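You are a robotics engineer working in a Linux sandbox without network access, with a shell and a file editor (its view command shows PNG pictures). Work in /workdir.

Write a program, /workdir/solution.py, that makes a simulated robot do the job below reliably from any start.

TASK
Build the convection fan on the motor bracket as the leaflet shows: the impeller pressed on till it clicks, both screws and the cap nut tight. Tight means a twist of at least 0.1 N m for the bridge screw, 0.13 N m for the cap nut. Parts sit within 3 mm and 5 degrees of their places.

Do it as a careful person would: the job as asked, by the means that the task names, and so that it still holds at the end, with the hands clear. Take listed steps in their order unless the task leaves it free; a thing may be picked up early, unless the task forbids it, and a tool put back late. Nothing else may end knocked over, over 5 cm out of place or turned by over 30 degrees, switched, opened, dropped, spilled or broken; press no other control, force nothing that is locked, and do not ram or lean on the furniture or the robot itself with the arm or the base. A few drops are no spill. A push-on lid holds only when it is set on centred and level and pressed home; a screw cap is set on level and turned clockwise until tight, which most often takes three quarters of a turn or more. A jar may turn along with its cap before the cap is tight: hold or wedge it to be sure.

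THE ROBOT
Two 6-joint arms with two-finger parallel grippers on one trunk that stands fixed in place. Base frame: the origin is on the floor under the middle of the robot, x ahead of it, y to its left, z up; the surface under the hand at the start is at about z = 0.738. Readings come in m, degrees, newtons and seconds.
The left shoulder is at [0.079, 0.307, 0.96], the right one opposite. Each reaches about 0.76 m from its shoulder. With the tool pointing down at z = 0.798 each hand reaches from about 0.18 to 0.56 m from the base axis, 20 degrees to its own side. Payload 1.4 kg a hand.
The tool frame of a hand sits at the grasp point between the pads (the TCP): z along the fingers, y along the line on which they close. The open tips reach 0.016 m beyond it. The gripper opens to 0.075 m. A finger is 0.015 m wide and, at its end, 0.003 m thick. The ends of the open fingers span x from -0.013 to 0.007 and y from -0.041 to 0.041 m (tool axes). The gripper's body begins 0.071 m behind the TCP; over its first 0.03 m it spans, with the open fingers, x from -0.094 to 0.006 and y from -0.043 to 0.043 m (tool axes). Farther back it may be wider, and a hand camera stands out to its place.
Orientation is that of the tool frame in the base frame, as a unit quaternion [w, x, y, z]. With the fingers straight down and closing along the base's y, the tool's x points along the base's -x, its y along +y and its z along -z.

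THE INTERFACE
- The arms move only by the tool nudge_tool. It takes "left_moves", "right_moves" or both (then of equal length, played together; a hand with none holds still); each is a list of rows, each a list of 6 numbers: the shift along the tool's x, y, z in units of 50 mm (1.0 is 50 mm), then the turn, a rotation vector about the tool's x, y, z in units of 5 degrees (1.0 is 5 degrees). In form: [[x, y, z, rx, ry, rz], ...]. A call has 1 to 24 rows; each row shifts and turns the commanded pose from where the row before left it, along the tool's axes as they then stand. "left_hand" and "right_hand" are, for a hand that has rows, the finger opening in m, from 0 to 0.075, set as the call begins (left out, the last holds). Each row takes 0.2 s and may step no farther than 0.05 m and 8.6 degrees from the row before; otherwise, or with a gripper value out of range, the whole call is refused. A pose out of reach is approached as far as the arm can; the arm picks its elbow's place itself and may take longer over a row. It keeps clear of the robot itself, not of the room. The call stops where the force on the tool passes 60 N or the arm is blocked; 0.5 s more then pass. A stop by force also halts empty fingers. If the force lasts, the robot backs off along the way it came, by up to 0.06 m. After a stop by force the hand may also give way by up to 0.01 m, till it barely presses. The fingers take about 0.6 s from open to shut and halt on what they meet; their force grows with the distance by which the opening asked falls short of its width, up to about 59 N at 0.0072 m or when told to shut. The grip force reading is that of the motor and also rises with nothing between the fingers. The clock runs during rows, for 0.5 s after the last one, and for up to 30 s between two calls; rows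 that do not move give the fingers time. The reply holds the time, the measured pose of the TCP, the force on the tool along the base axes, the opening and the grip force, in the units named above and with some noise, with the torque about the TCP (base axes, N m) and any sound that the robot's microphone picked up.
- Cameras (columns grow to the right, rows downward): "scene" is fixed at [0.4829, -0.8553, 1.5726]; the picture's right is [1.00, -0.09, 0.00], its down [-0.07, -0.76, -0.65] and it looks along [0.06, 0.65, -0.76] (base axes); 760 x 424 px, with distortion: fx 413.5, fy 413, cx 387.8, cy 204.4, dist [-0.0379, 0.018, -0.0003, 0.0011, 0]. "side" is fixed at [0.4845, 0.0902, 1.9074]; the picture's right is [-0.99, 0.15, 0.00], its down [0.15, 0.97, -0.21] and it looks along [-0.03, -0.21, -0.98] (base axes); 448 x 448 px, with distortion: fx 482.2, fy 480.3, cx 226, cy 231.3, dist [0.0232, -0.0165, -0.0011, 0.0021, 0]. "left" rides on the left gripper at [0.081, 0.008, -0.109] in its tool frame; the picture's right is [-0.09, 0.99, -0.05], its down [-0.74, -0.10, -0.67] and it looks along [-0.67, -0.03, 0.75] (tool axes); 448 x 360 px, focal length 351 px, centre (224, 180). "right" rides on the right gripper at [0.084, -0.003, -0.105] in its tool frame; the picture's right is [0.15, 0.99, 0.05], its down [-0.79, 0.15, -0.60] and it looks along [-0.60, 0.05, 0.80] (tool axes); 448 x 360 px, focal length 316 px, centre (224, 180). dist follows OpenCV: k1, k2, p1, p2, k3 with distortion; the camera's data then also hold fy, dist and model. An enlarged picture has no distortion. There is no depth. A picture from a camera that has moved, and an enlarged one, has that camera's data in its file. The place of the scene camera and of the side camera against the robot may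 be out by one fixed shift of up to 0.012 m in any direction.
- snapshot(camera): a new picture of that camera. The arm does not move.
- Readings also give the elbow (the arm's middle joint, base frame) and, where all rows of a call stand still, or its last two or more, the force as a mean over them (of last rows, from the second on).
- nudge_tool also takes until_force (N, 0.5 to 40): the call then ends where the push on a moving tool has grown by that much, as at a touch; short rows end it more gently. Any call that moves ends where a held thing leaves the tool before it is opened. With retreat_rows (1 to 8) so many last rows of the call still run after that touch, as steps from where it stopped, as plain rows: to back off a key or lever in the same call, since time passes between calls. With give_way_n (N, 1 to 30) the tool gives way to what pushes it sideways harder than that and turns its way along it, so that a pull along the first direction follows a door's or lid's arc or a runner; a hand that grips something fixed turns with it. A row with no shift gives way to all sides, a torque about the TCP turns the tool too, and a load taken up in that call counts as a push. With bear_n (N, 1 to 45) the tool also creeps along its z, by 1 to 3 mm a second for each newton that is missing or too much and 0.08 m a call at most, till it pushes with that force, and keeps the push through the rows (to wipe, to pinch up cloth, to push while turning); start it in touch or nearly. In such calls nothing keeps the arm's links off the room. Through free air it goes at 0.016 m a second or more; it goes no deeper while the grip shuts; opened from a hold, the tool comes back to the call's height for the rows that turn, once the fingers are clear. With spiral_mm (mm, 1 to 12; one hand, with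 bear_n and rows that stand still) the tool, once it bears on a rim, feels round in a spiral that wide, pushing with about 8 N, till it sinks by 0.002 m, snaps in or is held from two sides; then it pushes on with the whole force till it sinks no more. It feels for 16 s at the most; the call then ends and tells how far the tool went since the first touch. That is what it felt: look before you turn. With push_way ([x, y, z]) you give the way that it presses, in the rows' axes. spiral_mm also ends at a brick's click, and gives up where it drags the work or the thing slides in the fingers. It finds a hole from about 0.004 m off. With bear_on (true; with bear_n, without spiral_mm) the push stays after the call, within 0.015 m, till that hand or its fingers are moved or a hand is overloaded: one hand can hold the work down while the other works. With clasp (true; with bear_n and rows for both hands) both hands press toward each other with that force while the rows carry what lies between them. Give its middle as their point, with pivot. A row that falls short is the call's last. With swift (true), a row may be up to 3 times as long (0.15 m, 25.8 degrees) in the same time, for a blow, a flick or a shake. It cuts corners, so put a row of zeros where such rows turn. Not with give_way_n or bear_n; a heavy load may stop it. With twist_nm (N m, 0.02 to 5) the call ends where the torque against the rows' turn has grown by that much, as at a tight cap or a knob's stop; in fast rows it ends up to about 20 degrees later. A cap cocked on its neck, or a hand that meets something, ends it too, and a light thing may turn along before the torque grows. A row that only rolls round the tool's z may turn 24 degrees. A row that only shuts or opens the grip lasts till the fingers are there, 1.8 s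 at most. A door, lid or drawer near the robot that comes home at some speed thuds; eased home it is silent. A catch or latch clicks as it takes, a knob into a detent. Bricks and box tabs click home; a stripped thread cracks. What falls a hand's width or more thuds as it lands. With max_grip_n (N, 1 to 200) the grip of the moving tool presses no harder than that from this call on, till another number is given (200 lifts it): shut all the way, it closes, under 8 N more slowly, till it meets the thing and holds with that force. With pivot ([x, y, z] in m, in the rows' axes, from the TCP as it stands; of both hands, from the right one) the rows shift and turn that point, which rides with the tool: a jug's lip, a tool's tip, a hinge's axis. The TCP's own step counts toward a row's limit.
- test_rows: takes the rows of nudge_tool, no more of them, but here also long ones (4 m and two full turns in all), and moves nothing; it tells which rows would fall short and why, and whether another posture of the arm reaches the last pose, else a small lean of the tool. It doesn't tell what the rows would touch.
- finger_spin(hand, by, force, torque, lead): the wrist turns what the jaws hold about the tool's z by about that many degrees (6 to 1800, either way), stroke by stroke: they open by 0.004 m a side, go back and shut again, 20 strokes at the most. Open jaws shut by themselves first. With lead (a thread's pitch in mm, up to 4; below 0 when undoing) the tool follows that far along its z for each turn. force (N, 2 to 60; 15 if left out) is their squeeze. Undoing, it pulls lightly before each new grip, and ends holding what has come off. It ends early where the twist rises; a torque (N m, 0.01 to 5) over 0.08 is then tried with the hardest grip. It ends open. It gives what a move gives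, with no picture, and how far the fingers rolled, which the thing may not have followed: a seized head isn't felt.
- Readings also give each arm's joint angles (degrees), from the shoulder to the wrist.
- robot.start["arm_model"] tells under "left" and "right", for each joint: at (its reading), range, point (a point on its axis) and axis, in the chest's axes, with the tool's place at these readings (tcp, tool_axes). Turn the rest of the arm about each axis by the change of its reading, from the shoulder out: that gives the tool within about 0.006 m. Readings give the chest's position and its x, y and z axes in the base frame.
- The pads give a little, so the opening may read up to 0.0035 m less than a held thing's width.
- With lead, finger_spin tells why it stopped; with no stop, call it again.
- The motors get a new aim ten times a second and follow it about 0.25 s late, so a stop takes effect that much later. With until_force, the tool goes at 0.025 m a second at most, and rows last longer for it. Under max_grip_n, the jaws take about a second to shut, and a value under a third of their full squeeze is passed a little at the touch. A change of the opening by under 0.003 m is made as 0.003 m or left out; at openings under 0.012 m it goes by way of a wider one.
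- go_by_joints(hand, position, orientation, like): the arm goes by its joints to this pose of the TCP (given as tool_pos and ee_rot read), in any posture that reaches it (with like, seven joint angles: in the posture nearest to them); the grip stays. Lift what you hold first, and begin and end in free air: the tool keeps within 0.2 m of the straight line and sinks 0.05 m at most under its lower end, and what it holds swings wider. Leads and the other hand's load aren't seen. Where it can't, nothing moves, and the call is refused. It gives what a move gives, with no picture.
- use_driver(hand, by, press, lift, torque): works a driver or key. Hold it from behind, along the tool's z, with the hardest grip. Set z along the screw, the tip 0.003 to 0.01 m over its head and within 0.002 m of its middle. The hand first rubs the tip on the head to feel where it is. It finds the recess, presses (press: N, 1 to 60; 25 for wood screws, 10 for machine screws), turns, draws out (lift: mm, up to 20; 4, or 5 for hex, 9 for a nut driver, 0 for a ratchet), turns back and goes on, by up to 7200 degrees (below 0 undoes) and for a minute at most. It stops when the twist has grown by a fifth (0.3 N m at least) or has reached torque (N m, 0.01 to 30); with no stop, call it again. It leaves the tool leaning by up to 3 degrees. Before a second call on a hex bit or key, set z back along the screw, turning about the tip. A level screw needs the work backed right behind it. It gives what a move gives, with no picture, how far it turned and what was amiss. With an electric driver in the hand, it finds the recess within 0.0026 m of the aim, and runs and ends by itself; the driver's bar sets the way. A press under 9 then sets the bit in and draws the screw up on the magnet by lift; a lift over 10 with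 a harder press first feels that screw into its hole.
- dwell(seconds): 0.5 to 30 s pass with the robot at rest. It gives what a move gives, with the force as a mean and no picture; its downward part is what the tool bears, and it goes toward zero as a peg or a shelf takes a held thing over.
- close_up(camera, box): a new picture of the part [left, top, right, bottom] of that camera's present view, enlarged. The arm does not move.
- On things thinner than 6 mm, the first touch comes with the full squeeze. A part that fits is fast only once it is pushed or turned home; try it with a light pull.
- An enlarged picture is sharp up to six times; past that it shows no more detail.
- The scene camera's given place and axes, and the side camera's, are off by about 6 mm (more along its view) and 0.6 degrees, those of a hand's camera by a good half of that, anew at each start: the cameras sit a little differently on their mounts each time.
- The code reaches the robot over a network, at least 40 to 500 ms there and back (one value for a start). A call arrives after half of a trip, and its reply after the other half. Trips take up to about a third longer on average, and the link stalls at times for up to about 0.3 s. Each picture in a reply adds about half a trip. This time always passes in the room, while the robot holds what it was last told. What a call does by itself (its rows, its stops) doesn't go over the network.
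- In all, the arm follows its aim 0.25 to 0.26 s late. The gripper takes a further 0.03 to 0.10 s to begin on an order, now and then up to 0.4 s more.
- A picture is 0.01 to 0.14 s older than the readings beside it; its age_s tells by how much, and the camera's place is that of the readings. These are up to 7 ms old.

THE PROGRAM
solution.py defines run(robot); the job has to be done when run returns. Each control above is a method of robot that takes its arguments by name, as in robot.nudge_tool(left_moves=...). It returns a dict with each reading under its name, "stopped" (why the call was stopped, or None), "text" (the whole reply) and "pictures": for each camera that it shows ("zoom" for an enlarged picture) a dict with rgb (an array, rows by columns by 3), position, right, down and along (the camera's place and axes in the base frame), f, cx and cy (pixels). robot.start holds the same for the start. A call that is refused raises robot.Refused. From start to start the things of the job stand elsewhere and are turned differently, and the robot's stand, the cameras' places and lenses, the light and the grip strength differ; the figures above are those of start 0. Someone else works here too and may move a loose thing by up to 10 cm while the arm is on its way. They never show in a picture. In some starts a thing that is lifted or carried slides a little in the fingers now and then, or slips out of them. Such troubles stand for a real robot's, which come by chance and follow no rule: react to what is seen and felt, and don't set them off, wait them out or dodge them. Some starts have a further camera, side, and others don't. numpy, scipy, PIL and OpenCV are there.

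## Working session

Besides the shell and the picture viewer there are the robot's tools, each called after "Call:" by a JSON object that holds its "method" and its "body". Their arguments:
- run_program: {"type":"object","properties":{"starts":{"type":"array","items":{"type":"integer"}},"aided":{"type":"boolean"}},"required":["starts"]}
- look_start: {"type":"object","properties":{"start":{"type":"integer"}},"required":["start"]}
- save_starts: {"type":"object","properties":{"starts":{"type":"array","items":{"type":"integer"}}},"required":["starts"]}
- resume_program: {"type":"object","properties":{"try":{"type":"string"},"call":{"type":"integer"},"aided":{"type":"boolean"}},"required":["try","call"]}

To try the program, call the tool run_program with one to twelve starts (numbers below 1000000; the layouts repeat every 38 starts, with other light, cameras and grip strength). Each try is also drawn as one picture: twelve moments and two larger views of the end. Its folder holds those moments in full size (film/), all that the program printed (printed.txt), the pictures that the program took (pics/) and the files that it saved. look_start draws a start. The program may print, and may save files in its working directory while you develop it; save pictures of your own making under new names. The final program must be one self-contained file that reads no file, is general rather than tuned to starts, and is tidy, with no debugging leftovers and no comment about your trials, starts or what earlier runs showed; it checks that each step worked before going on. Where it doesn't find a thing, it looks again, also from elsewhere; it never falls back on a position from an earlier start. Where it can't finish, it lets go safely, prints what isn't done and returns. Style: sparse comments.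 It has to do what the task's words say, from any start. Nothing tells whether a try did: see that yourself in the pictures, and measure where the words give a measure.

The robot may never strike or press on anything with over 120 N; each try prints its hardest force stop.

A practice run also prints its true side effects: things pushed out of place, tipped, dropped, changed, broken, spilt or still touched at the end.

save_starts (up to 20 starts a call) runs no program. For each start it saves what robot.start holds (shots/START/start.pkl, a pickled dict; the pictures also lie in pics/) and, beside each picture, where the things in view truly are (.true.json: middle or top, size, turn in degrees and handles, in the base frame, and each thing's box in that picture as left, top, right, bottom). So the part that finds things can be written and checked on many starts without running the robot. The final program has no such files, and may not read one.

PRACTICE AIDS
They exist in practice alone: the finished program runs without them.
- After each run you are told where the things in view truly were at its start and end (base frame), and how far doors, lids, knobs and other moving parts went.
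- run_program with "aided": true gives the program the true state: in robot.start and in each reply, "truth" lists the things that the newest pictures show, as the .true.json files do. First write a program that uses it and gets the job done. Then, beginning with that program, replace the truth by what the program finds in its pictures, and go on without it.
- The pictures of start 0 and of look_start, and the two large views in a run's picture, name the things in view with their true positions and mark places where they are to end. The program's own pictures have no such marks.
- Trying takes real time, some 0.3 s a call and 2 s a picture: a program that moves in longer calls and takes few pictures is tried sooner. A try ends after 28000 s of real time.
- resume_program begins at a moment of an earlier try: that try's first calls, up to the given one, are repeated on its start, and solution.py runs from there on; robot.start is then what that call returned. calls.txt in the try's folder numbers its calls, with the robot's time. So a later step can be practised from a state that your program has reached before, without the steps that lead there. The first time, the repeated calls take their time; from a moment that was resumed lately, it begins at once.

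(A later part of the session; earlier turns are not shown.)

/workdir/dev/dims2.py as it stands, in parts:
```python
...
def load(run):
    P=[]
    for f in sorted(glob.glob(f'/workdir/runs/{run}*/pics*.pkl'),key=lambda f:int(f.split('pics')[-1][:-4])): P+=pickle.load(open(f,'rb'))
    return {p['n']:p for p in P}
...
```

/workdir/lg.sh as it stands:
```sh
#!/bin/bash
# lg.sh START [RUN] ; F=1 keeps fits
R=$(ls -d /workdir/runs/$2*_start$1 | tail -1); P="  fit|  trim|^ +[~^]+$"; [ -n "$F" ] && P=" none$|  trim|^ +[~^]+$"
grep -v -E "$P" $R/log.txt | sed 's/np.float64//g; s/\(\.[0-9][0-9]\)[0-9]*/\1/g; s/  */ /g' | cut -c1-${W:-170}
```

```bash
cd /workdir && cat src/f_arm.py; free -m; cat /sys/fs/cgroup/memory.max /sys/fs/cgroup/memory.events 2>/dev/null
```

```text
# ---------------------------------------------------------------- arms

STILL = [0.0] * 6
ROW = np.repeat([0.05, 5 * DEG], 3)
WOBBLE = deviations(0.7, 0.7, 0.15, 0.15)
SAG = np.array([0, 0.4, 0.1, 1.3, 1.4, 0]) * DEG
LASH = np.array([0.13, 0.06, 0.02, 0.04, 0.1, 0.06]) * DEG
RATTLE = np.array([0.08, 0.04, 0.03, 0.04, 0.06, 0.04]) * DEG
STIFFNESS = np.array([80, 80, 80, 10, 10, 10])
FRICTION = np.array([0.42, 0, 0, 0.72, 0.72, 0.72]) * DEG
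LOADED_FRICTION = np.array([0, 1.1, 1.0, 1.2, 1.2, 0]) * DEG
UNEVEN = np.array([0.06, 0.13, 0.18, 0.14, 0.08, 0.08, 0.04, 0.08, 0.1, 0.1, 0.06, 0.06]) * DEG


def camera_pose(picture):
    U, _, V = np.linalg.svd(np.array([picture['right'], picture['down'], picture['along']], float).T)
    return pose(picture['position'], U @ V)


class Drag(Belief):
    """Learns how far the command has to run ahead of each joint, against friction and the weight in the hand."""

    def __init__(self):
        super().__init__()
        self.lasting, self.local, self.weight = self.add(UNEVEN + 0.03 * DEG), self.add(UNEVEN), self.add([0])

    def lead(self, load, lever, way):
        bias, band = (self.x[self.lasting] + self.x[self.local]).reshape(2, 6)
        return bias + way * (band + FRICTION + LOADED_FRICTION * abs(load)) + self.x[self.weight] * lever / STIFFNESS

    def carry(self, weight):
        self.fade(self.weight, 0, (0.3 * weight) ** 2)
        self.x[self.weight] = weight


class Arm:
    """Moves one arm by its joints, makes up for their friction and tells where the tool truly is."""
    busy, parked, partner = False, False, None

    def __init__(self, robot, side, belief):
        self.robot, self.side, self.belief, self.drag = robot, side, belief, Drag()
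        self.mirror = 1 if side == 'right' else -1
        model = robot.start['arm_model'][side]
        self.base = np.array(model['point'][0]) * [1, 1, 0] + robot.start['chest position']
        self.q, self.play, self.held, self.hold = self.angles(model['at']), np.zeros(6), None, None
        self.offset = belief.add(np.array([0.5, 0.7, 0.6, 3, 2.5, 2.5]) * DEG)
        self.sag = belief.add(np.array([0, 0.3, 0.4, 0.5, 0.8, 0.1]) * DEG)
        self.stand = belief.add(deviations(14, 12, 0.8, 0.1))
        self.wobble, self.rattle = belief.add(WOBBLE), belief.add(RATTLE)
        trimmed = pose(self.base + [0.35, 0, -0.08], hand_axes(0))
        self.settle(inverse(trimmed, self.base))
        belief.learn(lambda: (self.pose() - trimmed)[:3, 3], self.slots(), np.eye(3) / (2.5 * MM) ** 2)
        self.read(robot.start)
        self.aim, self.heard = forward(self.q, self.base), ''
        tool = pose(robot.start[side + '_tool_pos'], (np.array(model['tool_axes']) @ robot.start['chest axes']).T)
        self.mount = twist(untwist(inv(tool) @ camera_pose(robot.start['pictures'][side])))
        self.camera = Frame(belief, self, self.mount, deviations(2.5, 3, 0.4, 0.4))
        eye = self.mount[:3, 3] / MM
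        cube = apply(pose(eye, self.mount[:3, :3]), list(itertools.product((-12, 12), (-12, 12), (-24, 0))))
        boom = [(x, eye[1] + y, eye[2] + z) for x in (-20, eye[0]) for y in (-8, 8) for z in (-16, -3)]
        self.hulls = HAND_HULLS + [Hull(cube), Hull(boom)]
        self.corners = np.vstack([hull.corners for hull in self.hulls])

    def angles(self, j):
        return np.array([self.mirror * j[0], j[1], j[3] - 90, j[4], self.mirror * (j[5] - 90), self.mirror * j[6]]) * DEG

    def read(self, reply):
        self.reply = reply
        q = self.angles(reply[self.side + '_joint angles'])
        T = forward(q, self.base)
        R = Rotation.from_quat(np.roll(reply[self.side + '_ee_rot'], -1)).as_matrix()
        miss = untwist(pose(reply[self.side + '_tool_pos'] - T[:3, 3], R @ T[:3, :3].T))
        weight = np.array([17, 17, 17, 1, 1, 1])
        J = jacobian(q, self.base) * weight[:, None]
        self.settle(q + solve(J.T @ J + np.eye(6), J.T @ (miss * weight)))
        self.width = reply[self.side + '_grip_width']

    def settle(self, q):
        step, self.q = q - self.q, q
        self.play = np.clip(self.play + np.where(abs(step) > 0.1 * DEG, step / (0.1 * DEG), 0), -1, 1)
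        self.load = self.loads(q)[0]
        keep = np.exp(-abs(step).max() / (40 * DEG))
        self.belief.fade(self.wobble, keep, np.diag(WOBBLE ** 2) * (1 - keep ** 2))
        self.drag.fade(self.drag.local, keep, np.diag(UNEVEN ** 2) * (1 - keep ** 2))
        self.shake(np.exp(-abs(step).max() / (3 * DEG)))

    def shake(self, keep=0.0, size=1.0):
        self.belief.fade(self.rattle, keep, np.diag((size * RATTLE) ** 2) * (1 - keep ** 2))

    def loads(self, q):
        """How heavily gravity loads each joint, and the joints' levers to the fingertips."""
        places, axes, T = chain(q, self.base)
        arms = apply(T, [(-0.04, 0, -0.12), (0, 0, 0.012)])[:, None] - places
        hand, tips = axes[:, 0] * arms[..., 1] - axes[:, 1] * arms[..., 0]
        return -(hand + tips * self.drag.x[self.drag.weight] / 16) / 0.3, tips

    def error(self, load):
        return self.belief.x[self.offset] + self.belief.x[self.rattle] - LASH * self.play + (self.belief.x[self.sag] + SAG) * load

    def root(self):
        x = self.belief.x[self.stand]
        return pose(self.base + x[:3], rot(x[3:]))

    def pose(self, q=None):
        q = self.q + self.error(self.load) if q is None else q + self.error(self.loads(q)[0])
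        return self.root() @ forward(q, np.zeros(3)) @ twist(self.belief.x[self.wobble])

    def slots(self):
        return self.offset + self.sag + self.stand + self.wobble + self.rattle

    def joints(self, T):
        """The joint readings at which the tool is truly at T."""
        q = inverse(inv(self.root()) @ T @ twist(-self.belief.x[self.wobble]), np.zeros(3))
        return q - self.error(self.loads(q - self.belief.x[self.offset])[0])

    def command(self, q, way=0, push=0):
        """The joint command under which joints that move this way arrive at q, with that push downward."""
        load, lever = self.loads(q)
        lead = self.drag.lead(load, lever, way) - push * lever / STIFFNESS
        return np.clip(q + lead, LOWEST - 1.5 * DEG, HIGHEST + 2 * DEG)

    def rows_to(self, q):
        start, goal = self.aim, forward(q, self.base)
        x = untwist(inv(start) @ goal)
        rows, n = [], int(max(norm(x[:3]) / 0.048, norm(x[3:]) / (8.3 * DEG))) + 1
        for k in range(n):
            row = untwist(inv(self.aim) @ between(start, goal, (k + 1) / n))
            self.aim = self.aim @ twist(row)
            rows.append((row / ROW).tolist())
        return rows

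    def send(self, rows, opening=None, **options):
        """Plays rows. Tells whether they ran to their end; a stop that was not asked for is trouble."""
        if opening is not None:
            options[self.side + '_hand'] = float(np.clip(opening, 0, 0.075))
        for k in range(0, len(rows), 24):
            reply = self.robot.nudge_tool(**{self.side + '_moves': rows[k:k + 24]}, **options)
            options.pop(self.side + '_hand', None)
            self.read(reply)
            self.heard += ' '.join(line for line in reply['text'].split('\n') if line.startswith('heard'))
            if reply['stopped'] or 'out of reach' in reply['text']:
                self.resume()
                if 'torque' in (reply['stopped'] or ''):
                    return False
                raise Trouble(f'the {self.side} arm was stopped: {reply["stopped"] or "out of reach"}')
        return True

    def follow(self, route, opening=None, rest=1, free=True, push=0, **options):
        """Goes through a list of joint readings, a row or more for each."""
        rows, last, way, run = [], self.q, np.zeros(6), np.zeros(6)
        least = (0.1 if len(route) > 1 else 0.02) * DEG
        for k, q in enumerate(route):
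            ahead = route[min(k + 1, len(route) - 1)] - last
            ahead = np.where(abs(ahead) > 0.2 * DEG, ahead, route[-1] - last)
            turned = np.where(abs(ahead) > least, np.sign(ahead), way)
            run = np.where(turned == way, run, 0) + abs(q - last)
            way = turned
            if k == 0:
                rows += self.rows_to(self.command(last, 0.8 * way))
            command = self.command(q + LASH * (way - self.play) * abs(way), way, push)
            rows += self.rows_to(command)
            last = q
        ended = self.send(rows + [STILL] * rest, opening, **options)
        if ended and free and rest:
            loads = self.loads(last)
            self.drag.learn(lambda: self.drag.lead(*loads, way) - command + self.q, list(range(len(self.drag.x))),
                            np.diag((run > (0.7 * DEG if len(route) > 1 else least)) / (0.14 * DEG) ** 2))
        return ended

    def trim(self, point, goal, tolerance, yaw=None, lower=True, tries=8):
        """Brings a point of the tool to the goal by wrist and shoulder; without `lower`, all but the shoulder's part."""
        for _ in range(tries):
            T, J, step = self.pose(), jacobian(self.q, self.base, point), np.zeros(6)
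            miss = np.append(goal - apply(T, point), 0 if yaw is None else wrap(yaw - bearing(T[:3, 1])))
            step[[1, 3, 4, 5]] = solve(np.vstack([J[:3], np.eye(6)[5] if yaw is None else J[5]])[:, [1, 3, 4, 5]], miss)
            rates = J[:3] if lower else J[:2] - np.outer(J[:2, 1], J[2] / J[2, 1])
            effect = abs(step) * (norm(rates, axis=0) + (yaw is not None) * 0.026 * abs(J[5]))
            say('  trim', effect[[1, 3, 4, 5]] * np.sign(step[[1, 3, 4, 5]]) / MM)
            if effect.max() < tolerance:
                break
            self.follow([np.clip(self.q + step * (effect >= tolerance), LOWEST, HIGHEST)])

    def downward(self, point):
        """The shoulder's turn that lowers a point of the tool by a metre, and the way that the point goes with it."""
        way = jacobian(self.q, self.base, point)[:3, 1]
        return np.eye(6)[1] / -way[2], way / -way[2]

    def rise(self, height, step):
        line = self.line(self.pose(), pose(UP * height) @ self.pose(), step)
        self.follow([np.clip(q, LOWEST, HIGHEST) for q in line])

    def line(self, start, goal, step=0.02):
        x = untwist(inv(start) @ goal)
        n = int(max(norm(x[:3]) / step, norm(x[3:]) / (6 * DEG))) + 1
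        return [self.joints(between(start, goal, (k + 1) / n)) for k in range(n)]

    def go(self, goal, step=0.01, **options):
        route = self.line(self.pose(), goal, step)
        if min(map(slack, route)) < min(slack(self.q), 0) - 1.5 * DEG:
            raise Trouble(f'the {self.side} arm cannot reach that far')
        self.follow(route, **options)

    def aim_at(self, T):
        """Commands a pose outright, so that the errors of many rows do not add up."""
        turn = np.roll(Rotation.from_matrix(T[:3, :3]).as_quat(), 1)
        try:
            self.read(self.robot.go_by_joints(hand=self.side, position=T[:3, 3].tolist(), orientation=turn.tolist()))
            self.aim = T
        except self.robot.Refused as refusal:
            say('REFUSED', refusal)
            self.read(self.robot.nudge_tool(**{self.side + '_moves': self.rows_to(inverse(T, self.base))}))

    def relax(self):
        """Takes all strain off the joints where they stand."""
        self.aim_at(forward(self.command(self.q), self.base))

    def resume(self):
        """A stop sets the commands of both arms to where they are, and so lets them sag."""
        other, wanted = self.partner, self.partner.aim
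        self.aim, other.aim = forward(self.q, self.base), forward(other.q, other.base)
        self.relax()
        other.aim_at(wanted)

    def grip(self, opening, wait=2):
        self.send(self.rows_to(self.command(self.q)) + [STILL] * wait, opening)

    def holding(self):
        return self.held is not None and self.width > max(self.hold.width - 7 * MM, 2 * MM)

    def balls(self, q):
        """Centres and radii of balls round the arm's links, and then round the hand."""
        places, _, T = chain(q, self.base)
        links = [places[k] + share * (places[k + 1] - places[k]) for k in (1, 2) for share in (0.25, 0.5, 0.75, 1)]
        hand = apply(T, [(-0.045, 0, -0.1), self.mount[:3, 3], (-0.02, 0, -0.025)])
        return np.vstack([links, places[4], hand]), np.array([55, 55, 55, 60, 60, 55, 50, 50, 50, 70, 35, 55]) * MM

    def surface(self, q):
        """Points on the links and on the shut hand."""
        centres, radii = self.balls(q)
        ways = np.array([way for way in itertools.product((-1, 0, 1), repeat=3) if any(way)])
        links = centres[:-3, None] + radii[:-3, None, None] * ways / norm(ways, axis=1)[:, None]
        hand = np.vstack([np.linspace(a, b, 7) for hull in self.hulls + FINGER_HULLS
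                          for a, b in itertools.combinations(hull.corners, 2)])
        return np.vstack([*links, apply(self.pose(q), np.vstack([hand, hand * [1, -1, 1]]))])

    def distance(self, points, width):
        """How far points in the tool's frame are from the fingers, and from the rest of the hand."""
        folded = points.copy()
        folded[:, 1] = abs(points[:, 1]) - width / 2
        return (np.min([hull.distance(folded) for hull in FINGER_HULLS], 0),
                np.min([hull.distance(points) for hull in self.hulls], 0))

    def hides(self, eye, points, own):
        hidden = np.zeros(len(points), bool)
        if not own:
            rays = points - eye
            for centre, radius in list(zip(*self.balls(self.q)))[:-3]:
                share = (rays @ (centre - eye) / (rays ** 2).sum(1)).clip(0, 1)
                hidden |= norm(eye + share[:, None] * rays - centre, axis=1) < radius
        T = inv(self.pose())
        eye, points = apply(T, eye), apply(T, points)
        hidden |= covered(HAND_HULLS if own else self.hulls, eye, points, 3 * MM)
        shift = np.array([0, self.width / 2, 0])
        for flip in ([1, 1, 1], [1, -1, 1]):
            hidden |= covered(FINGER_HULLS, eye * flip - shift, points * flip - shift, (0.2 if own else 1.5) * MM)
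        return hidden


               total        used        free      shared  buff/cache   available
Mem:            3984         333        3684          13         181        3651
Swap:              0           0           0
```

```bash
cd /workdir && for s in 3 4 8 7 5 9 2; do echo == $s; W=230 ./lg.sh $s 037 | grep -E 'stroke|tight |TIGHTEN' | awk '/stroke/{printf "%s:%s%s(%s) ", $3, ($4=="True"?"E":"s"), $5, $(11); next} {print ""; print}' | sed 's/T(-\?[0-9]*,-\?[0-9]*,//g' | cut -c1-700; done
```

```text
== 3

#514 TIGHTEN left -51.24 -155.24
0.10:E96(57) 0.10:s50(56) 0.10:s55(56) 0.14:E98(0.04) 0.08:s19(56) 0.11:s67(56) 0.14:E96(55) 0.17:E97(55) 0.2:E97(55) 
#557 tight True True [-26.12 0.49 53.23] 55 y-34 t0)

#683 TIGHTEN right 122.74 10.74
0.10:E102(57) 0.10:s3(57) 0.10:s19(56) 0.14:E103(56) 
#712 tight False True [26.4 0.34 55.05] 56 y118 t0)

#712 TROUBLE the screw is not tight yet []

#714 TIGHTEN right 122.72 2.72
0.10:s93(56) 0.10:E109(56) 0.10:E110(55) 0.10:s7(0.01) 0.14:E111(55) 
#741 tight True True [26.49 -0.28 53.09] 55 y14 t0)

#908 TIGHTEN left 71.80 -80.19
0.14:E142(0.01) 0.14:E141(0.03) 0.14:E141(0.06) 0.14:E141(0.06) 0.14:E141(0.03) 0.14:E142(0.05) 0.14:E141(0.04) 0.14:E141(0.03) 0.14:E141(0.03) 0.14:E141(0.03) 0.14:E141(0.02) 0.14:E141(0.02) 0.14:E141(0.03) 0.14:E141(0.02) 0.14:s82(0.03) 
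#981 TIGHTEN left 72.02 -95.97
0.14:s89(0.04) 0.14:s120(0.04) 0.14:E154(0.36) 0.14:s121(25.3) 0.14:E155(0.35) 0.14:s25(0.04) 0.18:s23(-0.01) 
#1023 tight True True [ -0.58 -0.78 115.83] 116 y-54 t2)
== 4

#471 TIGHTEN right 138.52 58.52
0.10:s3(57) 0.10:s2(57) 0.14:s19(57) 0.08:s4(57) 0.11:s15(57) 0.14:s3(57) 0.17:E75(57) 0.2:E75(0.05) 
#521 tight False True [-25.72 -0.24 56.08] 56 y150 t0)

#521 TROUBLE the screw is not tight yet []

#523 TIGHTEN right 138.79 58.79
0.10:s6(56) 0.10:s3(56) 0.14:s9(-0.01) 0.08:s2(56) 0.11:s8(56) 0.14:s23(56) 0.17:E74(56) 0.2:E75(56) 
#570 tight False True [-25.48 -0.51 56.19] 56 y-58 t0)

#570 TROUBLE the screw is not tight yet []

#572 TIGHTEN right 138.70 58.70
0.10:E75(0.06) 0.10:s1(56) 0.10:s1(0.0) 0.14:s9(56) 0.08:s2(56) 0.11:s17(56) 0.14:s17(56) 0.17:E75(55) 0.2:s54(55) 
#622 tight True True [-26.37 0.33 53.67] 55 y33 t0)

#681 TIGHTEN right -4.62 -92.62
0.10:s56(57) 0.10:s9(57) 0.14:s19(57) 
#708 tight False True [26.04 -0.33 56.27] 57 y-39 t0)

#708 TROUBLE the screw is not tight yet []

#710 TIGHTEN right -5.36 -93.36
0.10:E83(57) 0.10:s2(57) 0.10:s4(57) 0.14:s11(57) 
#740 tight False True [26.1 -0.4 56.24] 57 y-144 t0)

#740 TROUBLE the screw is not tight yet []

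#742 TIGHTEN right -5.41 -93.41
0.10:E82(56) 0.10:s2(56) 0.10:s7(56) 0.14:E82(56) 
#770 tight False True [26.03 -0.24 55.58] 56 y32 t0)

#770 TROUBLE the screw is not tight yet []

#772 TIGHTEN right -5.66 -93.66
0.10:E83(56) 0.10:s41(56) 0.10:s22(56) 0.14:s7(56) 
#798 tight True True [26.44 0.35 53.75] 56 y-136 t0)

#969 TIGHTEN right 134.48 -89.51
0.14:E209(0.05) 0.14:E209(0.02) 0.14:E208(0.01) 0.14:E208(25.0) 0.14:E209(0.03) 0.14:E209(25.6) 0.14:E208(25.7) 0.14:E208(0.07) 0.14:E210(0.07) 0.14:s172(0.02) 0.14:s2(-0.06) 0.18:s2(-0.08) 
#1043 tight True True [ -0.01 -0.05 116.14] 117 y-92 t0)
== 8

#692 TIGHTEN left 86.37 -9.62
0.10:E91(57) 0.10:s21(57) 0.10:E90(56) 0.10:s26(56) 0.14:E90(56) 0.08:s5(56) 0.11:E91(56) 0.14:E90(55) 0.17:E90(0.05) 0.2:E90(0.03) 
#736 tight True True [-25.89 0.46 52.99] 55 y-126 t0)

#765 TIGHTEN left -72.42 -144.42
0.10:E68(58) 0.10:E68(57) 0.10:E68(0.01) 0.10:E68(56) 0.10:E68(56) 0.10:E68(-0.02) 0.10:E68(56) 0.10:E68(55) 0.10:E68(55) 0.10:E69(55) 0.10:E68(55) 0.10:E69(55) 0.10:E69(54) 0.10:E68(54) 0.10:E69(54) 0.10:E68(54) 0.10:E68(0.05) 0.10:E68(53) 0.10:E68(53) 0.10:E69(53) 0.10:E68(53) 0.10:E68(53) 0.10:E68(0.04) 0.10:E69(0.04) 0.10:E68(52) 0.10:E68(0.1) 0.10:E67(0.14) 0.10:s42(52) 0.10:s7(52) 0.14:E68(52) 
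#875 tight True True [26.37 -0.19 52.6 ] 52 y81 t0)

#1152 TIGHTEN left 83.05 -140.94
0.14:E210(0.05) 0.14:E211(0.05) 0.14:E210(0.06) 0.14:E210(25.9) 0.14:E210(0.08) 0.14:E211(0.04) 0.14:E210(0.01) 0.14:E211(0.06) 0.14:E210(0.01) 0.14:s177(0.03) 0.14:s9(0.04) 
== 7

#629 TIGHTEN right 4.22 -91.77
0.10:E90(57) 0.10:E90(56) 0.10:E90(56) 0.10:E90(56) 0.10:E91(55) 0.10:E90(55) 0.10:E91(55) 0.10:E90(0.0) 0.10:E91(54) 0.10:E91(54) 0.10:E90(54) 0.10:E90(54) 0.10:E90(53) 0.10:E91(53) 0.10:E91(53) 0.10:E91(53) 0.10:E91(52) 0.10:E91(52) 0.10:E92(52) 0.10:s7(0.04) 0.10:s58(52) 0.14:s31(52) 0.08:s3(52) 0.11:s21(52) 0.14:s26(52) 0.17:s47(51) 0.2:E89(51) 
#740 tight True True [-26.07 0.36 51.5 ] 51 y164 t0)

#773 TIGHTEN right 138.48 58.48
0.10:s34(57) 0.10:s7(57) 0.14:E75(57) 
#800 tight False True [25.62 0.5 56.05] 56 y-76 t0)

#800 TROUBLE the screw is not tight yet []

#802 TIGHTEN right 138.55 58.55
0.10:E75(0.03) 0.10:E76(0.08) 0.10:E75(56) 0.10:E76(56) 0.10:E76(55) 0.10:s8(55) 0.10:E75(55) 0.10:E75(55) 0.10:E76(0.08) 0.10:E76(0.06) 0.10:E76(0.03) 0.10:E75(54) 0.10:E76(0.05) 0.10:E75(54) 0.10:E75(53) 0.10:E75(53) 0.10:E76(53) 0.10:E75(53) 0.10:E76(53) 0.10:E75(0.05) 0.10:E76(52) 0.10:E75(52) 0.10:E75(52) 0.10:s43(52) 0.10:s13(52) 0.14:E74(51) 
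#900 tight True True [26.1 0.05 50.14] 51 y-109 t0)
== 5

#455 TIGHTEN left 90.07 2.07
0.10:s6(57) 0.10:s6(57) 0.14:s5(57) 0.08:s25(57) 0.11:s3(57) 0.14:s20(56) 0.17:s3(56) 0.2:s7(56) 
#507 tight False True [-25.75 -0.12 56.84] 56 y128 t0)

#507 TROUBLE the screw is not tight yet []

#509 TIGHTEN left 90.30 2.30
0.10:s6(56) 0.10:s6(56) 0.14:s5(56) 0.08:s6(56) 0.11:s5(56) 0.14:s7(56) 0.17:s5(56) 0.2:s7(56) 
#562 tight True True [-25.8 0.27 53.28] 56 y84 t0)

#618 TIGHTEN left -61.70 -141.70
0.10:s2(0.01) 0.10:s6(0.04) 0.14:s9(57) 
#644 tight False True [26.08 0.21 55.91] 57 y-45 t0)

#644 TROUBLE the screw is not tight yet []

#646 TIGHTEN left -61.46 -141.46
0.10:s6(57) 0.10:s50(56) 0.14:s3(56) 
#672 tight False True [26.24 0.01 56.18] 56 y-93 t0)

#672 TROUBLE the screw is not tight yet []

#674 TIGHTEN left -60.91 -140.91
0.10:s3(56) 0.10:s15(56) 0.14:s11(0.04) 
#700 tight False True [26.05 0.06 54.14] 56 y-126 t0)

#700 TROUBLE the screw is not tight yet []

#702 TIGHTEN left -61.88 -141.88
0.10:s3(56) 0.10:s5(56) 0.14:s5(56) 
#728 tight False True [25.96 -0.13 56.29] 56 y-142 t0)

#728 TROUBLE the screw is not tight yet []

#728 GAVE UP the screw is not tight yet Traceback (most recent call last):

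 raise Trouble(f'the {thing.kind} is not tight yet')

<run_path>.Trouble: the screw is not tight yet
== 9

#483 TIGHTEN left -65.59 -145.59
0.10:E75(57) 0.10:s37(57) 0.10:s5(57) 0.14:s33(57) 0.08:s11(57) 0.11:s6(57) 0.14:s50(56) 0.17:E75(56) 0.2:E75(56) 
#533 tight False True [-26.55 0.15 55.51] 56 y40 t0)

#533 TROUBLE the screw is not tight yet []

#535 TIGHTEN left -65.07 -145.07
0.10:s25(56) 0.10:s17(56) 0.14:s31(56) 0.08:s11(56) 0.11:s27(0.03) 0.14:s11(56) 0.17:E75(55) 0.2:s43(55) 
#585 tight False True [-26.17 0.28 55.26] 55 y143 t0)

#585 TROUBLE the screw is not tight yet []

#587 TIGHTEN left -65.14 -145.14
0.10:s30(55) 0.10:s58(55) 0.14:s41(55) 0.08:s10(55) 0.11:s8(55) 0.14:s47(0.04) 0.17:E75(54) 0.2:E75(54) 
#632 tight True True [-26.54 0.16 53.31] 54 y134 t0)

#668 TIGHTEN left 85.46 -2.53
0.10:s1(57) 0.10:E83(57) 0.10:s4(57) 0.14:s20(57) 
#699 tight False True [25.61 0.06 56.08] 57 y-72 t0)

#699 TROUBLE the screw is not tight yet []

#701 TIGHTEN left 85.33 -2.66
0.10:s4(57) 0.10:s39(57) 0.14:s6(57) 
#728 tight False True [25.36 0.18 56.01] 57 y-122 t0)

#728 TROUBLE the screw is not tight yet []

#730 TIGHTEN left 85.93 -2.06
0.10:s30(57) 0.10:s22(-0.01) 0.14:s7(56) 
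#756 tight False True [25.56 0.29 55.43] 56 y-178 t0)

#756 TROUBLE the screw is not tight yet []

#758 TIGHTEN left 85.80 -2.19
0.10:s3(56) 0.10:s6(56) 0.14:s33(56) 
#785 tight False True [25.51 0.18 55.83] 56 y141 t0)

#785 TROUBLE the screw is not tight yet []

#785 GAVE UP the screw is not tight yet Traceback (most recent call last):

 raise Trouble(f'the {thing.kind} is not tight yet')

<run_path>.Trouble: the screw is not tight yet
== 2

#568 TIGHTEN right 138.74 58.74
0.10:s62(57) 0.10:s28(57) 0.14:s10(0.06) 0.08:s5(57) 0.11:s5(57) 0.14:s15(0.03) 0.17:E74(57) 0.2:E75(56) 
#616 tight False True [-26.06 -0.33 55.31] 56 y146 t0)

#616 TROUBLE the screw is not tight yet []

#618 TIGHTEN right 138.64 58.64
0.10:s20(56) 0.10:s12(56) 0.14:E75(56) 0.08:s8(56) 0.11:s1(56) 0.14:E74(56) 0.17:E76(56) 0.2:E75(55) 
#658 tight True True [-26.74 -0. 53.6 ] 55 y148 t0)

#764 TIGHTEN right -3.70 -91.70
0.10:s20(57) 0.10:s8(57) 0.14:s10(57) 
#790 tight False True [25.85 -0.47 56.63] 57 y54 t0)

#790 TROUBLE the screw is not tight yet []

#792 TIGHTEN right -3.80 -91.80
0.10:s3(57) 0.10:E82(57) 0.10:s33(57) 0.14:s42(56) 
#823 tight False True [25.83 -0.55 56.14] 56 y-119 t0)

#823 TROUBLE the screw is not tight yet []

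#825 TIGHTEN right -3.73 -91.73
0.10:s63(56) 0.10:s4(0.01) 0.14:s35(56) 
#852 tight False True [25.81 -0.94 55.7 ] 56 y133 t0)

#852 TROUBLE the screw is not tight yet []

#854 TIGHTEN right -3.63 -91.63
0.10:E84(56) 0.10:s48(56) 0.10:s26(56) 0.14:s55(56) 
#883 tight False True [25.84 -0.9 55.1 ] 56 y-93 t0)

#883 TROUBLE the screw is not tight yet []

#883 GAVE UP the screw is not tight yet Traceback (most recent call last):

 raise Trouble(f'the {thing.kind} is not tight yet')

<run_path>.Trouble: the screw is not tight yet
```

```bash
cd /workdir && cat > /tmp/st.py <<'E'
import pickle,sys,numpy as np
np.set_printoptions(suppress=True,precision=2,linewidth=200)
C,F=pickle.load(open(f'runs/037_start{sys.argv[1]}/log.pkl','rb'))
a,b=int(sys.argv[2]),int(sys.argv[3]); s=sys.argv[4]
for n,name,kw,r in C:
    if a<=n<=b:
        print(n,name,{k:(v if 'moves' not in k else len(v)) for k,v in kw.items() if k not in('position','orientation')},'t',r['t'],(r['stopped'] or '')[:20],r[s+'_contact_force'],r[s+'_wrist_torque'],r[s+'_grip_width'],r[s+'_grasp_force'],r[s+'_joint angles'],r[s+'_tool_pos'])
        if len(sys.argv)>5 and 'twist_nm' in kw: print(np.array(kw[s+'_moves'])[:8]*[50,50,50,5,5,5])
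E
python3 /tmp/st.py 5 515 527 left 1; python3 /tmp/st.py 7 640 646 right 1
```

```text
515 nudge_tool {'left_moves': 8} t 891.4  [1.4, -0.7, -1.1] [-0.05, 0.01, -0.02] 0.0202 0.2 [15.4, 24.7, 0.0, 112.6, 41.7, 88.9, 105.3] [0.3916, 0.1615, 0.8215]
516 nudge_tool {'left_moves': 15, 'twist_nm': 0.105, 'left_hand': 0.0} t 893.4 stopped in row 6 (le [-1.0, 0.5, 3.7] [0.03, -0.54, -0.08] 0.0098 58.2 [15.0, 26.1, 0.0, 110.5, 42.8, 88.9, 99.9] [0.394, 0.1623, 0.8211]
[[ 2.28  4.2   6.72 -2.34  0.63  2.26]
 [ 2.55  1.56  1.3  -0.5   0.21  0.17]
 [-5.61 -2.21  0.55 -0.28  0.08 -1.8 ]
 [-0.03 -0.05  0.1  -0.03  0.03  8.  ]
 [ 2.45  0.73  0.16 -0.03  0.01  4.41]
 [ 2.5   0.54  0.17 -0.03  0.01  4.41]
 [-0.   -0.01  0.16 -0.04  0.03  8.  ]
 [ 0.02  0.01  0.19 -0.05  0.04  8.  ]]
517 go_by_joints {'hand': 'left'} t 894.5  [1.1, 1.4, 2.9] [0.05, -0.01, 0.02] 0.0098 58.1 [15.0, 26.0, 0.0, 110.6, 42.9, 88.8, 101.0] [0.3939, 0.1625, 0.8212]
518 go_by_joints {'hand': 'right'} t 895.5  [1.4, 0.4, 1.6] [0.03, 0.01, 0.02] 0.0098 58.1 [15.0, 26.0, 0.0, 110.6, 42.9, 88.8, 100.8] [0.3939, 0.1625, 0.8212]
519 nudge_tool {'left_moves': 2, 'left_hand': 0.02} t 896.8  [0.5, 0.6, 1.2] [0.03, -0.02, -0.01] 0.0197 0.1 [14.9, 26.0, 0.0, 110.6, 42.9, 88.8, 100.6] [0.3936, 0.1627, 0.8213]
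520 nudge_tool {'left_moves': 2} t 898.2  [2.4, -0.1, 0.7] [0.02, 0.02, -0.03] 0.0197 0.1 [15.5, 25.0, 0.0, 112.1, 42.2, 89.0, 106.7] [0.3929, 0.1611, 0.8214]
521 nudge_tool {'left_moves': 15, 'twist_nm': 0.105, 'left_hand': 0.0} t 900.2 stopped in row 6 (le [-1.2, -0.4, 3.0] [0.0, -0.52, -0.01] 0.0099 58.0 [15.1, 26.2, 0.0, 110.3, 43.2, 88.8, 101.5] [0.3945, 0.1616, 0.821]
[[ 0.57  3.47  7.56 -2.37  0.03  1.19]
 [ 0.11  0.65  1.52 -0.39 -0.12 -0.08]
 [-6.18 -1.57  0.86 -0.15 -0.11 -0.7 ]
 [ 2.51  0.77 -0.58 -0.21  0.88  8.  ]
 [ 2.48  0.77  0.15 -0.02 -0.    4.41]
 [ 2.53  0.58  0.15 -0.02 -0.    4.41]
 [ 0.06  0.06  0.16 -0.02  0.01  8.  ]
 [ 0.09  0.08  0.18 -0.03  0.01  8.  ]]
522 go_by_joints {'hand': 'left'} t 901.3  [0.5, 0.1, 3.5] [-0.02, -0.01, 0.01] 0.0099 58.0 [15.1, 26.2, 0.0, 110.3, 43.3, 88.8, 102.2] [0.3943, 0.1616, 0.8211]
523 go_by_joints {'hand': 'right'} t 902.3  [-0.1, 0.8, 3.7] [0.0, -0.07, 0.02] 0.0099 58.1 [15.1, 26.2, 0.0, 110.3, 43.3, 88.8, 102.1] [0.3943, 0.1616, 0.8211]
524 nudge_tool {'left_moves': 2, 'left_hand': 0.02} t 903.5  [-0.4, 0.1, 0.1] [0.01, -0.03, 0.0] 0.0197 0.0 [15.0, 26.2, 0.0, 110.3, 43.4, 88.7, 102.1] [0.3941, 0.1619, 0.8211]
525 nudge_tool {'left_moves': 2} t 904.8  [2.0, -1.7, -0.1] [0.0, 0.04, -0.03] 0.0199 0.0 [15.3, 25.0, 0.0, 112.1, 42.5, 88.9, 106.6] [0.3924, 0.1622, 0.8216]
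526 nudge_tool {'left_moves': 15, 'twist_nm': 0.14175000000000001, 'left_hand': 0.0} t 906.8 stopped in row 6 (le [-1.9, -0.3, 3.0] [0.02, -0.56, -0.03] 0.0099 58.4 [15.0, 26.1, 0.0, 110.5, 43.1, 89.0, 102.3] [0.3947, 0.1627, 0.8209]
[[ 2.45 -0.22  6.76 -1.63  0.94  1.09]
 [ 1.49 -0.54  1.21 -0.14  0.31 -0.07]
 [-6.34  3.98  1.06 -1.45 -0.4  -0.77]
 [ 0.05  0.03  0.1  -0.01  0.    8.  ]
 [ 2.48  0.78  0.16 -0.02 -0.    4.41]
 [ 2.54  0.59  0.16 -0.02 -0.    4.41]
 [ 0.08  0.07  0.16 -0.02  0.01  8.  ]
 [ 0.1   0.09  0.19 -0.03  0.01  8.  ]]
527 go_by_joints {'hand': 'left'} t 907.9  [0.4, 0.0, 3.6] [-0.01, -0.06, 0.02] 0.0099 57.9 [14.9, 26.1, 0.0, 110.5, 43.3, 88.9, 103.0] [0.3947, 0.1631, 0.821]
640 nudge_tool {'right_moves': 2, 'right_hand': 0.02} t 1186.4  [-0.2, -0.6, 0.7] [0.02, -0.01, -0.02] 0.0205 0.3 [19.6, 36.1, 0.0, 92.4, 52.2, 88.3, 108.1] [0.4357, -0.1165, 0.8287]
641 nudge_tool {'right_moves': 14} t 1190.0  [-3.2, -1.4, 0.0] [0.01, 0.01, -0.04] 0.0205 0.1 [23.5, 49.0, 0.0, 69.8, 61.7, 89.3, 18.1] [0.4382, -0.1189, 0.8284]
642 nudge_tool {'right_moves': 15, 'twist_nm': 0.105, 'right_hand': 0.0} t 1194.6  [1.3, 0.7, 0.0] [-0.08, -0.03, 0.08] 0.0095 55.4 [19.6, 35.9, 0.0, 92.7, 51.6, 88.4, 106.9] [0.4356, -0.1166, 0.829]
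[[ -4.44   1.06 -14.92  -2.18  -2.48   2.62]
 [ -1.34  -1.13  -2.33  -0.51  -0.35   0.17]
 [ -0.38  -0.25  -0.39  -0.48   0.19   0.43]
 [  0.17   0.01  -0.11   0.01  -0.02   8.  ]
 [  0.19   0.01  -0.08   0.01  -0.02   8.  ]
 [  0.2    0.01  -0.04   0.01  -0.02   8.  ]
 [  0.21   0.    -0.01   0.01  -0.01   8.  ]
 [  0.21  -0.     0.03   0.01  -0.01   8.  ]]
643 nudge_tool {'right_moves': 2, 'right_hand': 0.02} t 1195.8  [0.8, 0.2, -0.1] [0.02, 0.02, -0.01] 0.0205 0.7 [19.6, 35.8, 0.0, 92.8, 51.8, 88.4, 108.2] [0.4354, -0.117, 0.8288]
644 nudge_tool {'right_moves': 14} t 1199.3  [-3.0, -1.5, 0.0] [0.03, -0.01, -0.03] 0.0205 0.1 [23.3, 49.5, 0.0, 68.8, 62.5, 89.2, 18.1] [0.4393, -0.1191, 0.8285]
645 nudge_tool {'right_moves': 15, 'twist_nm': 0.105, 'right_hand': 0.0} t 1203.9  [0.9, 0.7, -1.7] [-0.02, -0.11, 0.03] 0.0095 56.2 [19.7, 35.8, 0.0, 92.8, 51.5, 88.6, 107.0] [0.4357, -0.1166, 0.8288]
[[ -5.49   0.73 -15.11  -2.2   -2.13   2.74]
 [ -1.34  -1.13  -2.36  -0.51  -0.35   0.17]
 [  0.76   0.02  -0.21  -0.47  -0.14   0.29]
 [  0.18   0.01  -0.11   0.01  -0.02   8.  ]
 [  0.19   0.01  -0.07   0.01  -0.02   8.  ]
 [  0.2    0.01  -0.04   0.01  -0.02   8.  ]
 [  0.21   0.01  -0.     0.01  -0.01   8.  ]
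 [  0.22  -0.     0.03   0.01  -0.01   8.  ]]
646 nudge_tool {'right_moves': 2, 'right_hand': 0.02} t 1205.7  [-0.4, 0.6, 1.3] [-0.05, -0.02, -0.01] 0.0205 0.0 [19.7, 35.9, 0.0, 92.8, 52.1, 88.5, 108.0] [0.4342, -0.1172, 0.8283]
```

```bash
cd /workdir && cat src/c_parts.py; grep -n "TIP\b\|^PAD\|FINGER_HULLS =\|HAND_HULLS =" src/a_geom.py src/b_shapes.py src/e_belief.py src/h_space.py | head
```

```text
# ---------------------------------------------------------------- part drawings

DRAWINGS = {
    'bracket': [Box((-79.7, 79.7), (-54.8, 54.8), (4, 7), 'grey'), patch((25, 75.2), (-48.5, -39.4), 7),
                Round(10.95, (7, 18), 'brass', bore=4.2), Round(3.95, (7, 33.8), 'brass', -55),
                Round(4.35, (7, 58), 'steel', 26, 2.55), Round(4.35, (7, 58), 'steel', -26, 2.55)],
    'rotor': [Round(4, (0.7, 16), 'steel'), Round(15, (15.9, 34), 'steel'), Round(14, 35), Round(4, (35, 64.2), 'steel'),
              Round(3, (65, 107.4), 'steel'), Round(2.9, (107.2, 117.2), 'steel'), Round(2, 118.7)],
    'long spacer': [Round(8, (0, 16), 'blue', bore=5.1)],
    'stator': [Box((-36, 36), (-27, 27), (0, 20), 'black'), Round(16.1, 20), Round(4.85, 20, x=26),
               Round(4.85, 20, x=-26), Box((39, 66), (-17, 17), (2, 27), 'copper'),
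               Box((36, 64), (19, 27), (0, 20), 'black'), Box((36, 64), (-27, -19), (0, 20), 'black'),
               Box((37.7, 68), (17, 19), (0, 29)), Box((37.7, 68), (-19, -17), (0, 29))],
    'short spacer': [Round(8, (0, 12), 'brass', bore=5.1)],
    'bush': [Round(8, (0, 10.5), 'white', bore=4.4)],
    'bridge': [Box((-37, 37), (-11, 11), (0, 9), 'grey'), Round(8.95, 9, 'brass', bore=4.15),
               Round(3.15, 9, x=26), Round(3.15, 9, x=-26)],
    'screw': [Round(2.9, (1.5, 12.2), 'steel'), Round(2, 0), Round(5.5, (12.2, 15.4), 'steel'), Round(4.45, 16.4)],
    'disc': [Round(27, (0, 1.5), 'white'), Round(8, (1.5, 12), 'white', bore=3.25)] + vanes(6, (14, 25.9), 0.62, (1.5, 11), 'white'),
    'collar': [Round(8, (0, 12), 'black', bore=3.3)],
    'impeller': [Round(68, (0, 2), 'black'), Round(11.9, (2, 15), 'black', bore=3.1)] + vanes(8, (42, 67.3), 0.5, (2, 18), 'black'),
    'washer': [Round(11, (0, 4), 'red', bore=3.3)],
    'nut': [Round(13.2, (0, 12), 'brass')],
    'rest': [Box((-19.3, 19.3), (-19.3, 19.3), (0, 4)), Box((-19.3, 19.3), (-5.8, 5.8), (4, 12))],
}
SKINS = {kind: np.vstack([shape.skin(5 * MM) for shape in shapes if shape.solid]) for kind, shapes in DRAWINGS.items()}
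BORE = DRAWINGS['stator'][1]
SKINS['stator'] = np.vstack([SKINS['stator'][norm(SKINS['stator'][:, :2], axis=1) > BORE.radius],
                             BORE.circle(BORE.radius, BORE.high, 3 * MM)[0]])
SYMMETRY = {'bracket': 360 * DEG, 'stator': 360 * DEG, 'bridge': 180 * DEG, 'rest': 180 * DEG, 'disc': 60 * DEG,
            'impeller': 45 * DEG}
PARTS = Counter({'bracket': 1, 'impeller': 1, 'stator': 1, 'disc': 1, 'bridge': 1, 'rotor': 1, 'nut': 1, 'washer': 1,
                 'long spacer': 2, 'short spacer': 2, 'bush': 1, 'collar': 1, 'screw': 2})
RINGS = ('long spacer', 'short spacer', 'bush', 'collar')
KEYED = ('stator', 'bridge')
LYING = {kind: pose(UP * z * MM, rot([0, tilt * DEG, 0]))
         for kind, z, tilt in [('screw', 2.45, 76), ('rotor', 15, 90), ('nut', 13.2, 90), *((ring, 8, 90) for ring in RINGS)]}
WEIGHTS = {'bracket': 6.0, 'stator': 4.0, 'rotor': 1.3, 'impeller': 1.0, 'bridge': 0.4, 'nut': 0.3}

# A style of grip: x and z of the point between the pads, the width, the floor under the tips, a cost, the part's
# axis that the jaws close along (if they do), a turn of all this about z, and how far the hand leans round z.
Style = namedtuple('Style', 'x z width floor cost axis turn lean', defaults=(0, 0, None, 0, 0))
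GRIPS = {'bracket': [Style(0, 13, 22, 7), Style(26, 40, 9, 7, 1), Style(-26, 40, 9, 7, 1)],
         'rotor': [Style(0, 53, 8), Style(0, 85, 6, 0, 1), Style(0, 25, 30, 0, 2)],
         'stator': [Style(16, 13, 54, axis=1), Style(-25, 19, 22, 0, 4, 0),
                    *(Style(-29.5, 19, 31, 0, 4.5, 0, turn * DEG) for turn in (-36.9, 36.9))],
         'bridge': [Style(x, 5, 22, 0, abs(x) / 28, 1) for x in (0, 14, -14, 28, -28)],
         'long spacer': [Style(0, 11, 16)], 'short spacer': [Style(0, 7, 16)], 'bush': [Style(0, 6, 16)],
         'collar': [Style(0, 7, 16)], 'screw': [Style(0, 13.8, 11)], 'disc': [Style(0, 7, 52, 0.5)],
         'impeller': [Style(0, 9, 24, 2)], 'washer': [Style(0, 2, 22, -3), Style(0, 2, 22, -1.5, 1)], 'nut': [Style(0, 7, 26.5)]}

# A finger by height: z, the x of its back edge, its thickness.
FINGER = ((16.3, -5.1, 2.7), (1, -18.6, 5.4), (-11.1, -26.3, 7.55), (-29, -37.6, 14.85), (-44, -52, 21), (-68, -92, 24))
FRONT = 6


def finger_lines(width):
    half = width / MM / 2
    return [path(*[(back, side * half, z) for z, back, _ in FINGER[3::-1]], (FRONT, side * half, FINGER[0][0]),
                 *[(FRONT, side * (half + thick), z) for z, _, thick in FINGER[:5]]) for side in (1, -1)]


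FINGER_HULLS = [Hull([(x, y, z) for z, back, thick in rows for x in (FRONT, back) for y in (0, thick)])
                for rows in (FINGER[:3], FINGER[2:5], FINGER[4:])]
HAND_HULLS = [Box((-94, 6), (-45, 45), (-92, -68)), Box((-92, -14), (-30, 30), (-200, -92)),
              Box((-118, -60), (-30, 30), (-200, -135))]
```

```bash
cd /workdir && W=230 ./lg.sh 7 037 | grep -E 'stroke|tight |heard' | sed -n '14,30p;52,62p'; echo; W=230 ./lg.sh 8 037 | grep -E 'stroke|tight |heard' | sed -n '33,60p'
```

```text
#681 stroke 0.10 True 91 [-24.57 -0.44 65.12] 9.5 0.06 T(-26,-0,53 y72 t0) -4.0 [([426, -97, 777], 120.0, 0)]
#684 stroke 0.10 True 91 [-24.54 -0.31 65.22] 9.5 0.04 T(-26,0,53 y-22 t0) -5.0 [([426, -97, 777], 120.0, 0)]
#687 stroke 0.10 True 91 [-24.55 -0.19 65.73] 9.5 0.06 T(-26,0,53 y-117 t0) -5.0 [([426, -97, 777], 120.0, 0)]
#691 stroke 0.10 True 91 [-24.27 -0.62 65.04] 9.5 0.03 T(-26,-0,52 y148 t0) -5.0 [([426, -97, 777], 119.0, 0)]
#694 stroke 0.10 True 91 [-24.47 -0.61 65.24] 9.5 0.05 T(-26,1,52 y52 t0) -5.0 [([427, -97, 777], 119.0, 0)]
#697 stroke 0.10 True 92 [-24.1 -0.83 65.81] 9.1 0.1 T(-26,1,52 y-42 t0) -5.0 [([427, -97, 777], 119.0, 0)]
#702 stroke 0.10 False 7 [-26.44 -1.66 64.7 ] 9.5 0.04 T(-26,1,52 y-51 t0) -5.0 [([427, -97, 777], 119.0, 0)]
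#708 stroke 0.10 False 58 [-26.9 0. 65.26] 9.1 0.05 T(-26,1,52 y-119 t0) -5.0 [([427, -97, 777], 119.0, 0)]
#713 stroke 0.14 False 31 [-26.77 -0.65 65.01] 8.7 0.05 T(-26,1,52 y-144 t0) -5.0 [([427, -97, 777], 119.0, 0)]
#718 stroke 0.08 False 3 [-25.93 -0.56 65.03] 9.1 0.07 T(-26,1,52 y-147 t0) -5.0 [([427, -97, 777], 119.0, 0)]
#723 stroke 0.11 False 21 [-26.77 -0.74 65.29] 9.1 0.05 T(-26,1,52 y-171 t0) -5.0 [([427, -97, 777], 119.0, 0)]
#728 stroke 0.14 False 26 [-26.21 -0.3 65.07] 9.1 0.06 T(-26,1,52 y-178 t0) -5.0 [([427, -97, 777], 119.0, 0)]
#733 stroke 0.17 False 47 [-25.76 0. 65.08] 9.1 0.09 T(-26,1,51 y168 t0) -5.0 [([427, -97, 777], 119.0, 0)]
#736 stroke 0.2 True 89 [-23.19 -1.32 65.61] 9.1 0.22 T(-26,1,51 y164 t0) -5.0 [([427, -97, 777], 119.0, 0)]
#740 tight True True [-26.07 0.36 51.5 ] T(-26,1,51 y164 t0)
#785 stroke 0.10 False 34 [25.63 -0.05 65.59] 9.5 0.04 T(26,1,57 y11 t0) -5.0 [([427, -96, 777], 119.0, 0)]
#790 stroke 0.10 False 7 [26.55 -1.95 66.07] 9.5 0.0 T(26,0,57 y4 t0) -5.0 [([428, -96, 777], 119.0, 0)]
#869 stroke 0.10 True 76 [25.06 0.31 64.51] 9.5 0.03 T(26,-0,53 y-72 t0) -7.0 [([429, -94, 777], 118.0, 0)]
#872 stroke 0.10 True 75 [24.48 0.67 65. ] 9.5 0.05 T(26,0,52 y-151 t0) -7.0 [([429, -94, 777], 117.0, 0)]
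#876 stroke 0.10 True 76 [25.67 -0.87 64.71] 9.5 0.04 T(26,1,52 y129 t0) -7.0 [([430, -94, 777], 117.0, 0)]
#879 stroke 0.10 True 75 [25.38 -1.11 65.19] 9.1 0.03 T(26,1,52 y49 t0) -7.0 [([430, -94, 777], 117.0, 0)]
#882 stroke 0.10 True 75 [24.95 -0.25 65.12] 9.1 0.1 T(26,0,52 y-30 t0) -7.0 [([430, -94, 777], 117.0, 0)]
#887 stroke 0.10 False 43 [24.13 -2.66 64.73] 9.5 0.02 T(26,0,52 y-70 t0) -7.0 [([430, -94, 777], 117.0, 0)]
#893 stroke 0.10 False 13 [26.85 -4.36 65.49] 8.7 0.03 T(26,0,52 y-78 t0) -7.0 [([430, -94, 777], 117.0, 0)]
#896 stroke 0.14 True 74 [26.92 -3.77 65.19] 9.1 0.14 T(26,0,51 y-109 t0) -7.0 [([430, -94, 777], 117.0, 0)]
#900 tight True True [26.1 0.05 50.14] T(26,0,51 y-109 t0)
#981 REPLY nudge_tool None ['heard: snap']

#841 stroke 0.10 True 68 [24.78 -0.47 66.38] 9.2 0.04 T(26,-0,53 y154 t0) -113.0 [([422, 104, 777], -128.0, 0)]
#844 stroke 0.10 True 68 [25.28 -0.61 65.4 ] 9.6 0.04 T(26,-0,52 y82 t0) -113.0 [([422, 104, 777], -128.0, 0)]
#847 stroke 0.10 True 69 [24.04 -0.4 65.9 ] 8.9 0.04 T(26,-0,52 y11 t0) -113.0 [([422, 104, 777], -128.0, 0)]
#851 stroke 0.10 True 68 [26.16 -1.05 65.77] 9.2 0.05 T(26,-0,52 y-61 t0) -113.0 [([422, 104, 777], -128.0, 0)]
#854 stroke 0.10 True 68 [25.47 -0.76 65.9 ] 9.2 0.1 T(26,-0,52 y-132 t0) -113.0 [([422, 104, 777], -128.0, 0)]
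#857 stroke 0.10 True 67 [24.78 -0.49 65.9 ] 9.2 0.14 T(26,-0,52 y157 t0) -113.0 [([422, 104, 777], -128.0, 0)]
#862 stroke 0.10 False 42 [26.53 -0.6 65.23] 8.9 0.01 T(26,-0,52 y129 t0) -113.0 [([422, 104, 777], -128.0, 0)]
#868 stroke 0.10 False 7 [25.94 -0.6 64.46] 8.9 0.07 T(26,-0,52 y123 t0) -113.0 [([422, 104, 777], -128.0, 0)]
#871 stroke 0.14 True 68 [24.96 -0.85 66.13] 9.2 0.15 T(26,-0,52 y81 t0) -113.0 [([422, 104, 777], -128.0, 0)]
#875 tight True True [26.37 -0.19 52.6 ] T(26,-0,52 y81 t0)
#1051 REPLY nudge_tool None ['heard: snap']
#1160 stroke 0.14 True 210 [ -3.21 -0.12 118.67] 25.9 0.05 T(-1,-1,122 y38 t0) -115.0 [([422, 104, 777], -128.0, 0)]
#1165 stroke 0.14 True 211 [ -1.14 -0.68 118.17] 25.9 0.05 T(0,0,121 y174 t0) -117.0 [([422, 104, 777], -128.0, 0)]
#1170 stroke 0.14 True 210 [ -1.36 0.13 118.48] 25.9 0.06 T(-1,1,121 y-45 t1) -120.0 [([422, 104, 777], -128.0, 0)]
#1175 stroke 0.14 True 210 [ -1.66 0.44 119.4 ] 25.9 0.01 T(-1,2,120 y92 t1) -121.0 [([422, 104, 777], -128.0, 0)]
#1181 stroke 0.14 True 210 [ -1.02 -0.04 117.98] 25.5 0.08 T(-1,1,119 y-132 t0) -126.0 [([422, 104, 777], -128.0, 0)]
#1186 stroke 0.14 True 211 [ -1.1 -0.1 117.97] 25.5 0.04 T(0,0,119 y4 t0) -126.0 [([422, 104, 777], -128.0, 0)]
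#1191 stroke 0.14 True 210 [ -0.95 -0.13 117.88] 25.5 0.01 T(-1,1,118 y142 t1) -126.0 [([422, 104, 777], -128.0, 0)]
#1196 stroke 0.14 True 211 [ -0.57 0.49 117.78] 25.5 0.06 T(-1,1,117 y-82 t1) -127.0 [([422, 104, 777], -128.0, 0)]
#1202 stroke 0.14 True 210 [ -0.88 0.37 118.07] 25.2 0.01 T(0,1,117 y57 t0) -126.0 [([422, 104, 777], -128.0, 0)]
#1209 stroke 0.14 False 177 [ -1.14 0.4 117.82] 25.2 0.03 T(-1,2,116 y-129 t1) -141.0 [([422, 104, 777], -128.0, 0)]
#1215 stroke 0.14 False 9 [ -0.1 2.72 118.95] 25.2 0.04 T(-0,2,116 y-129 t1) -142.0 [([422, 104, 777], -128.0, 0)]
```

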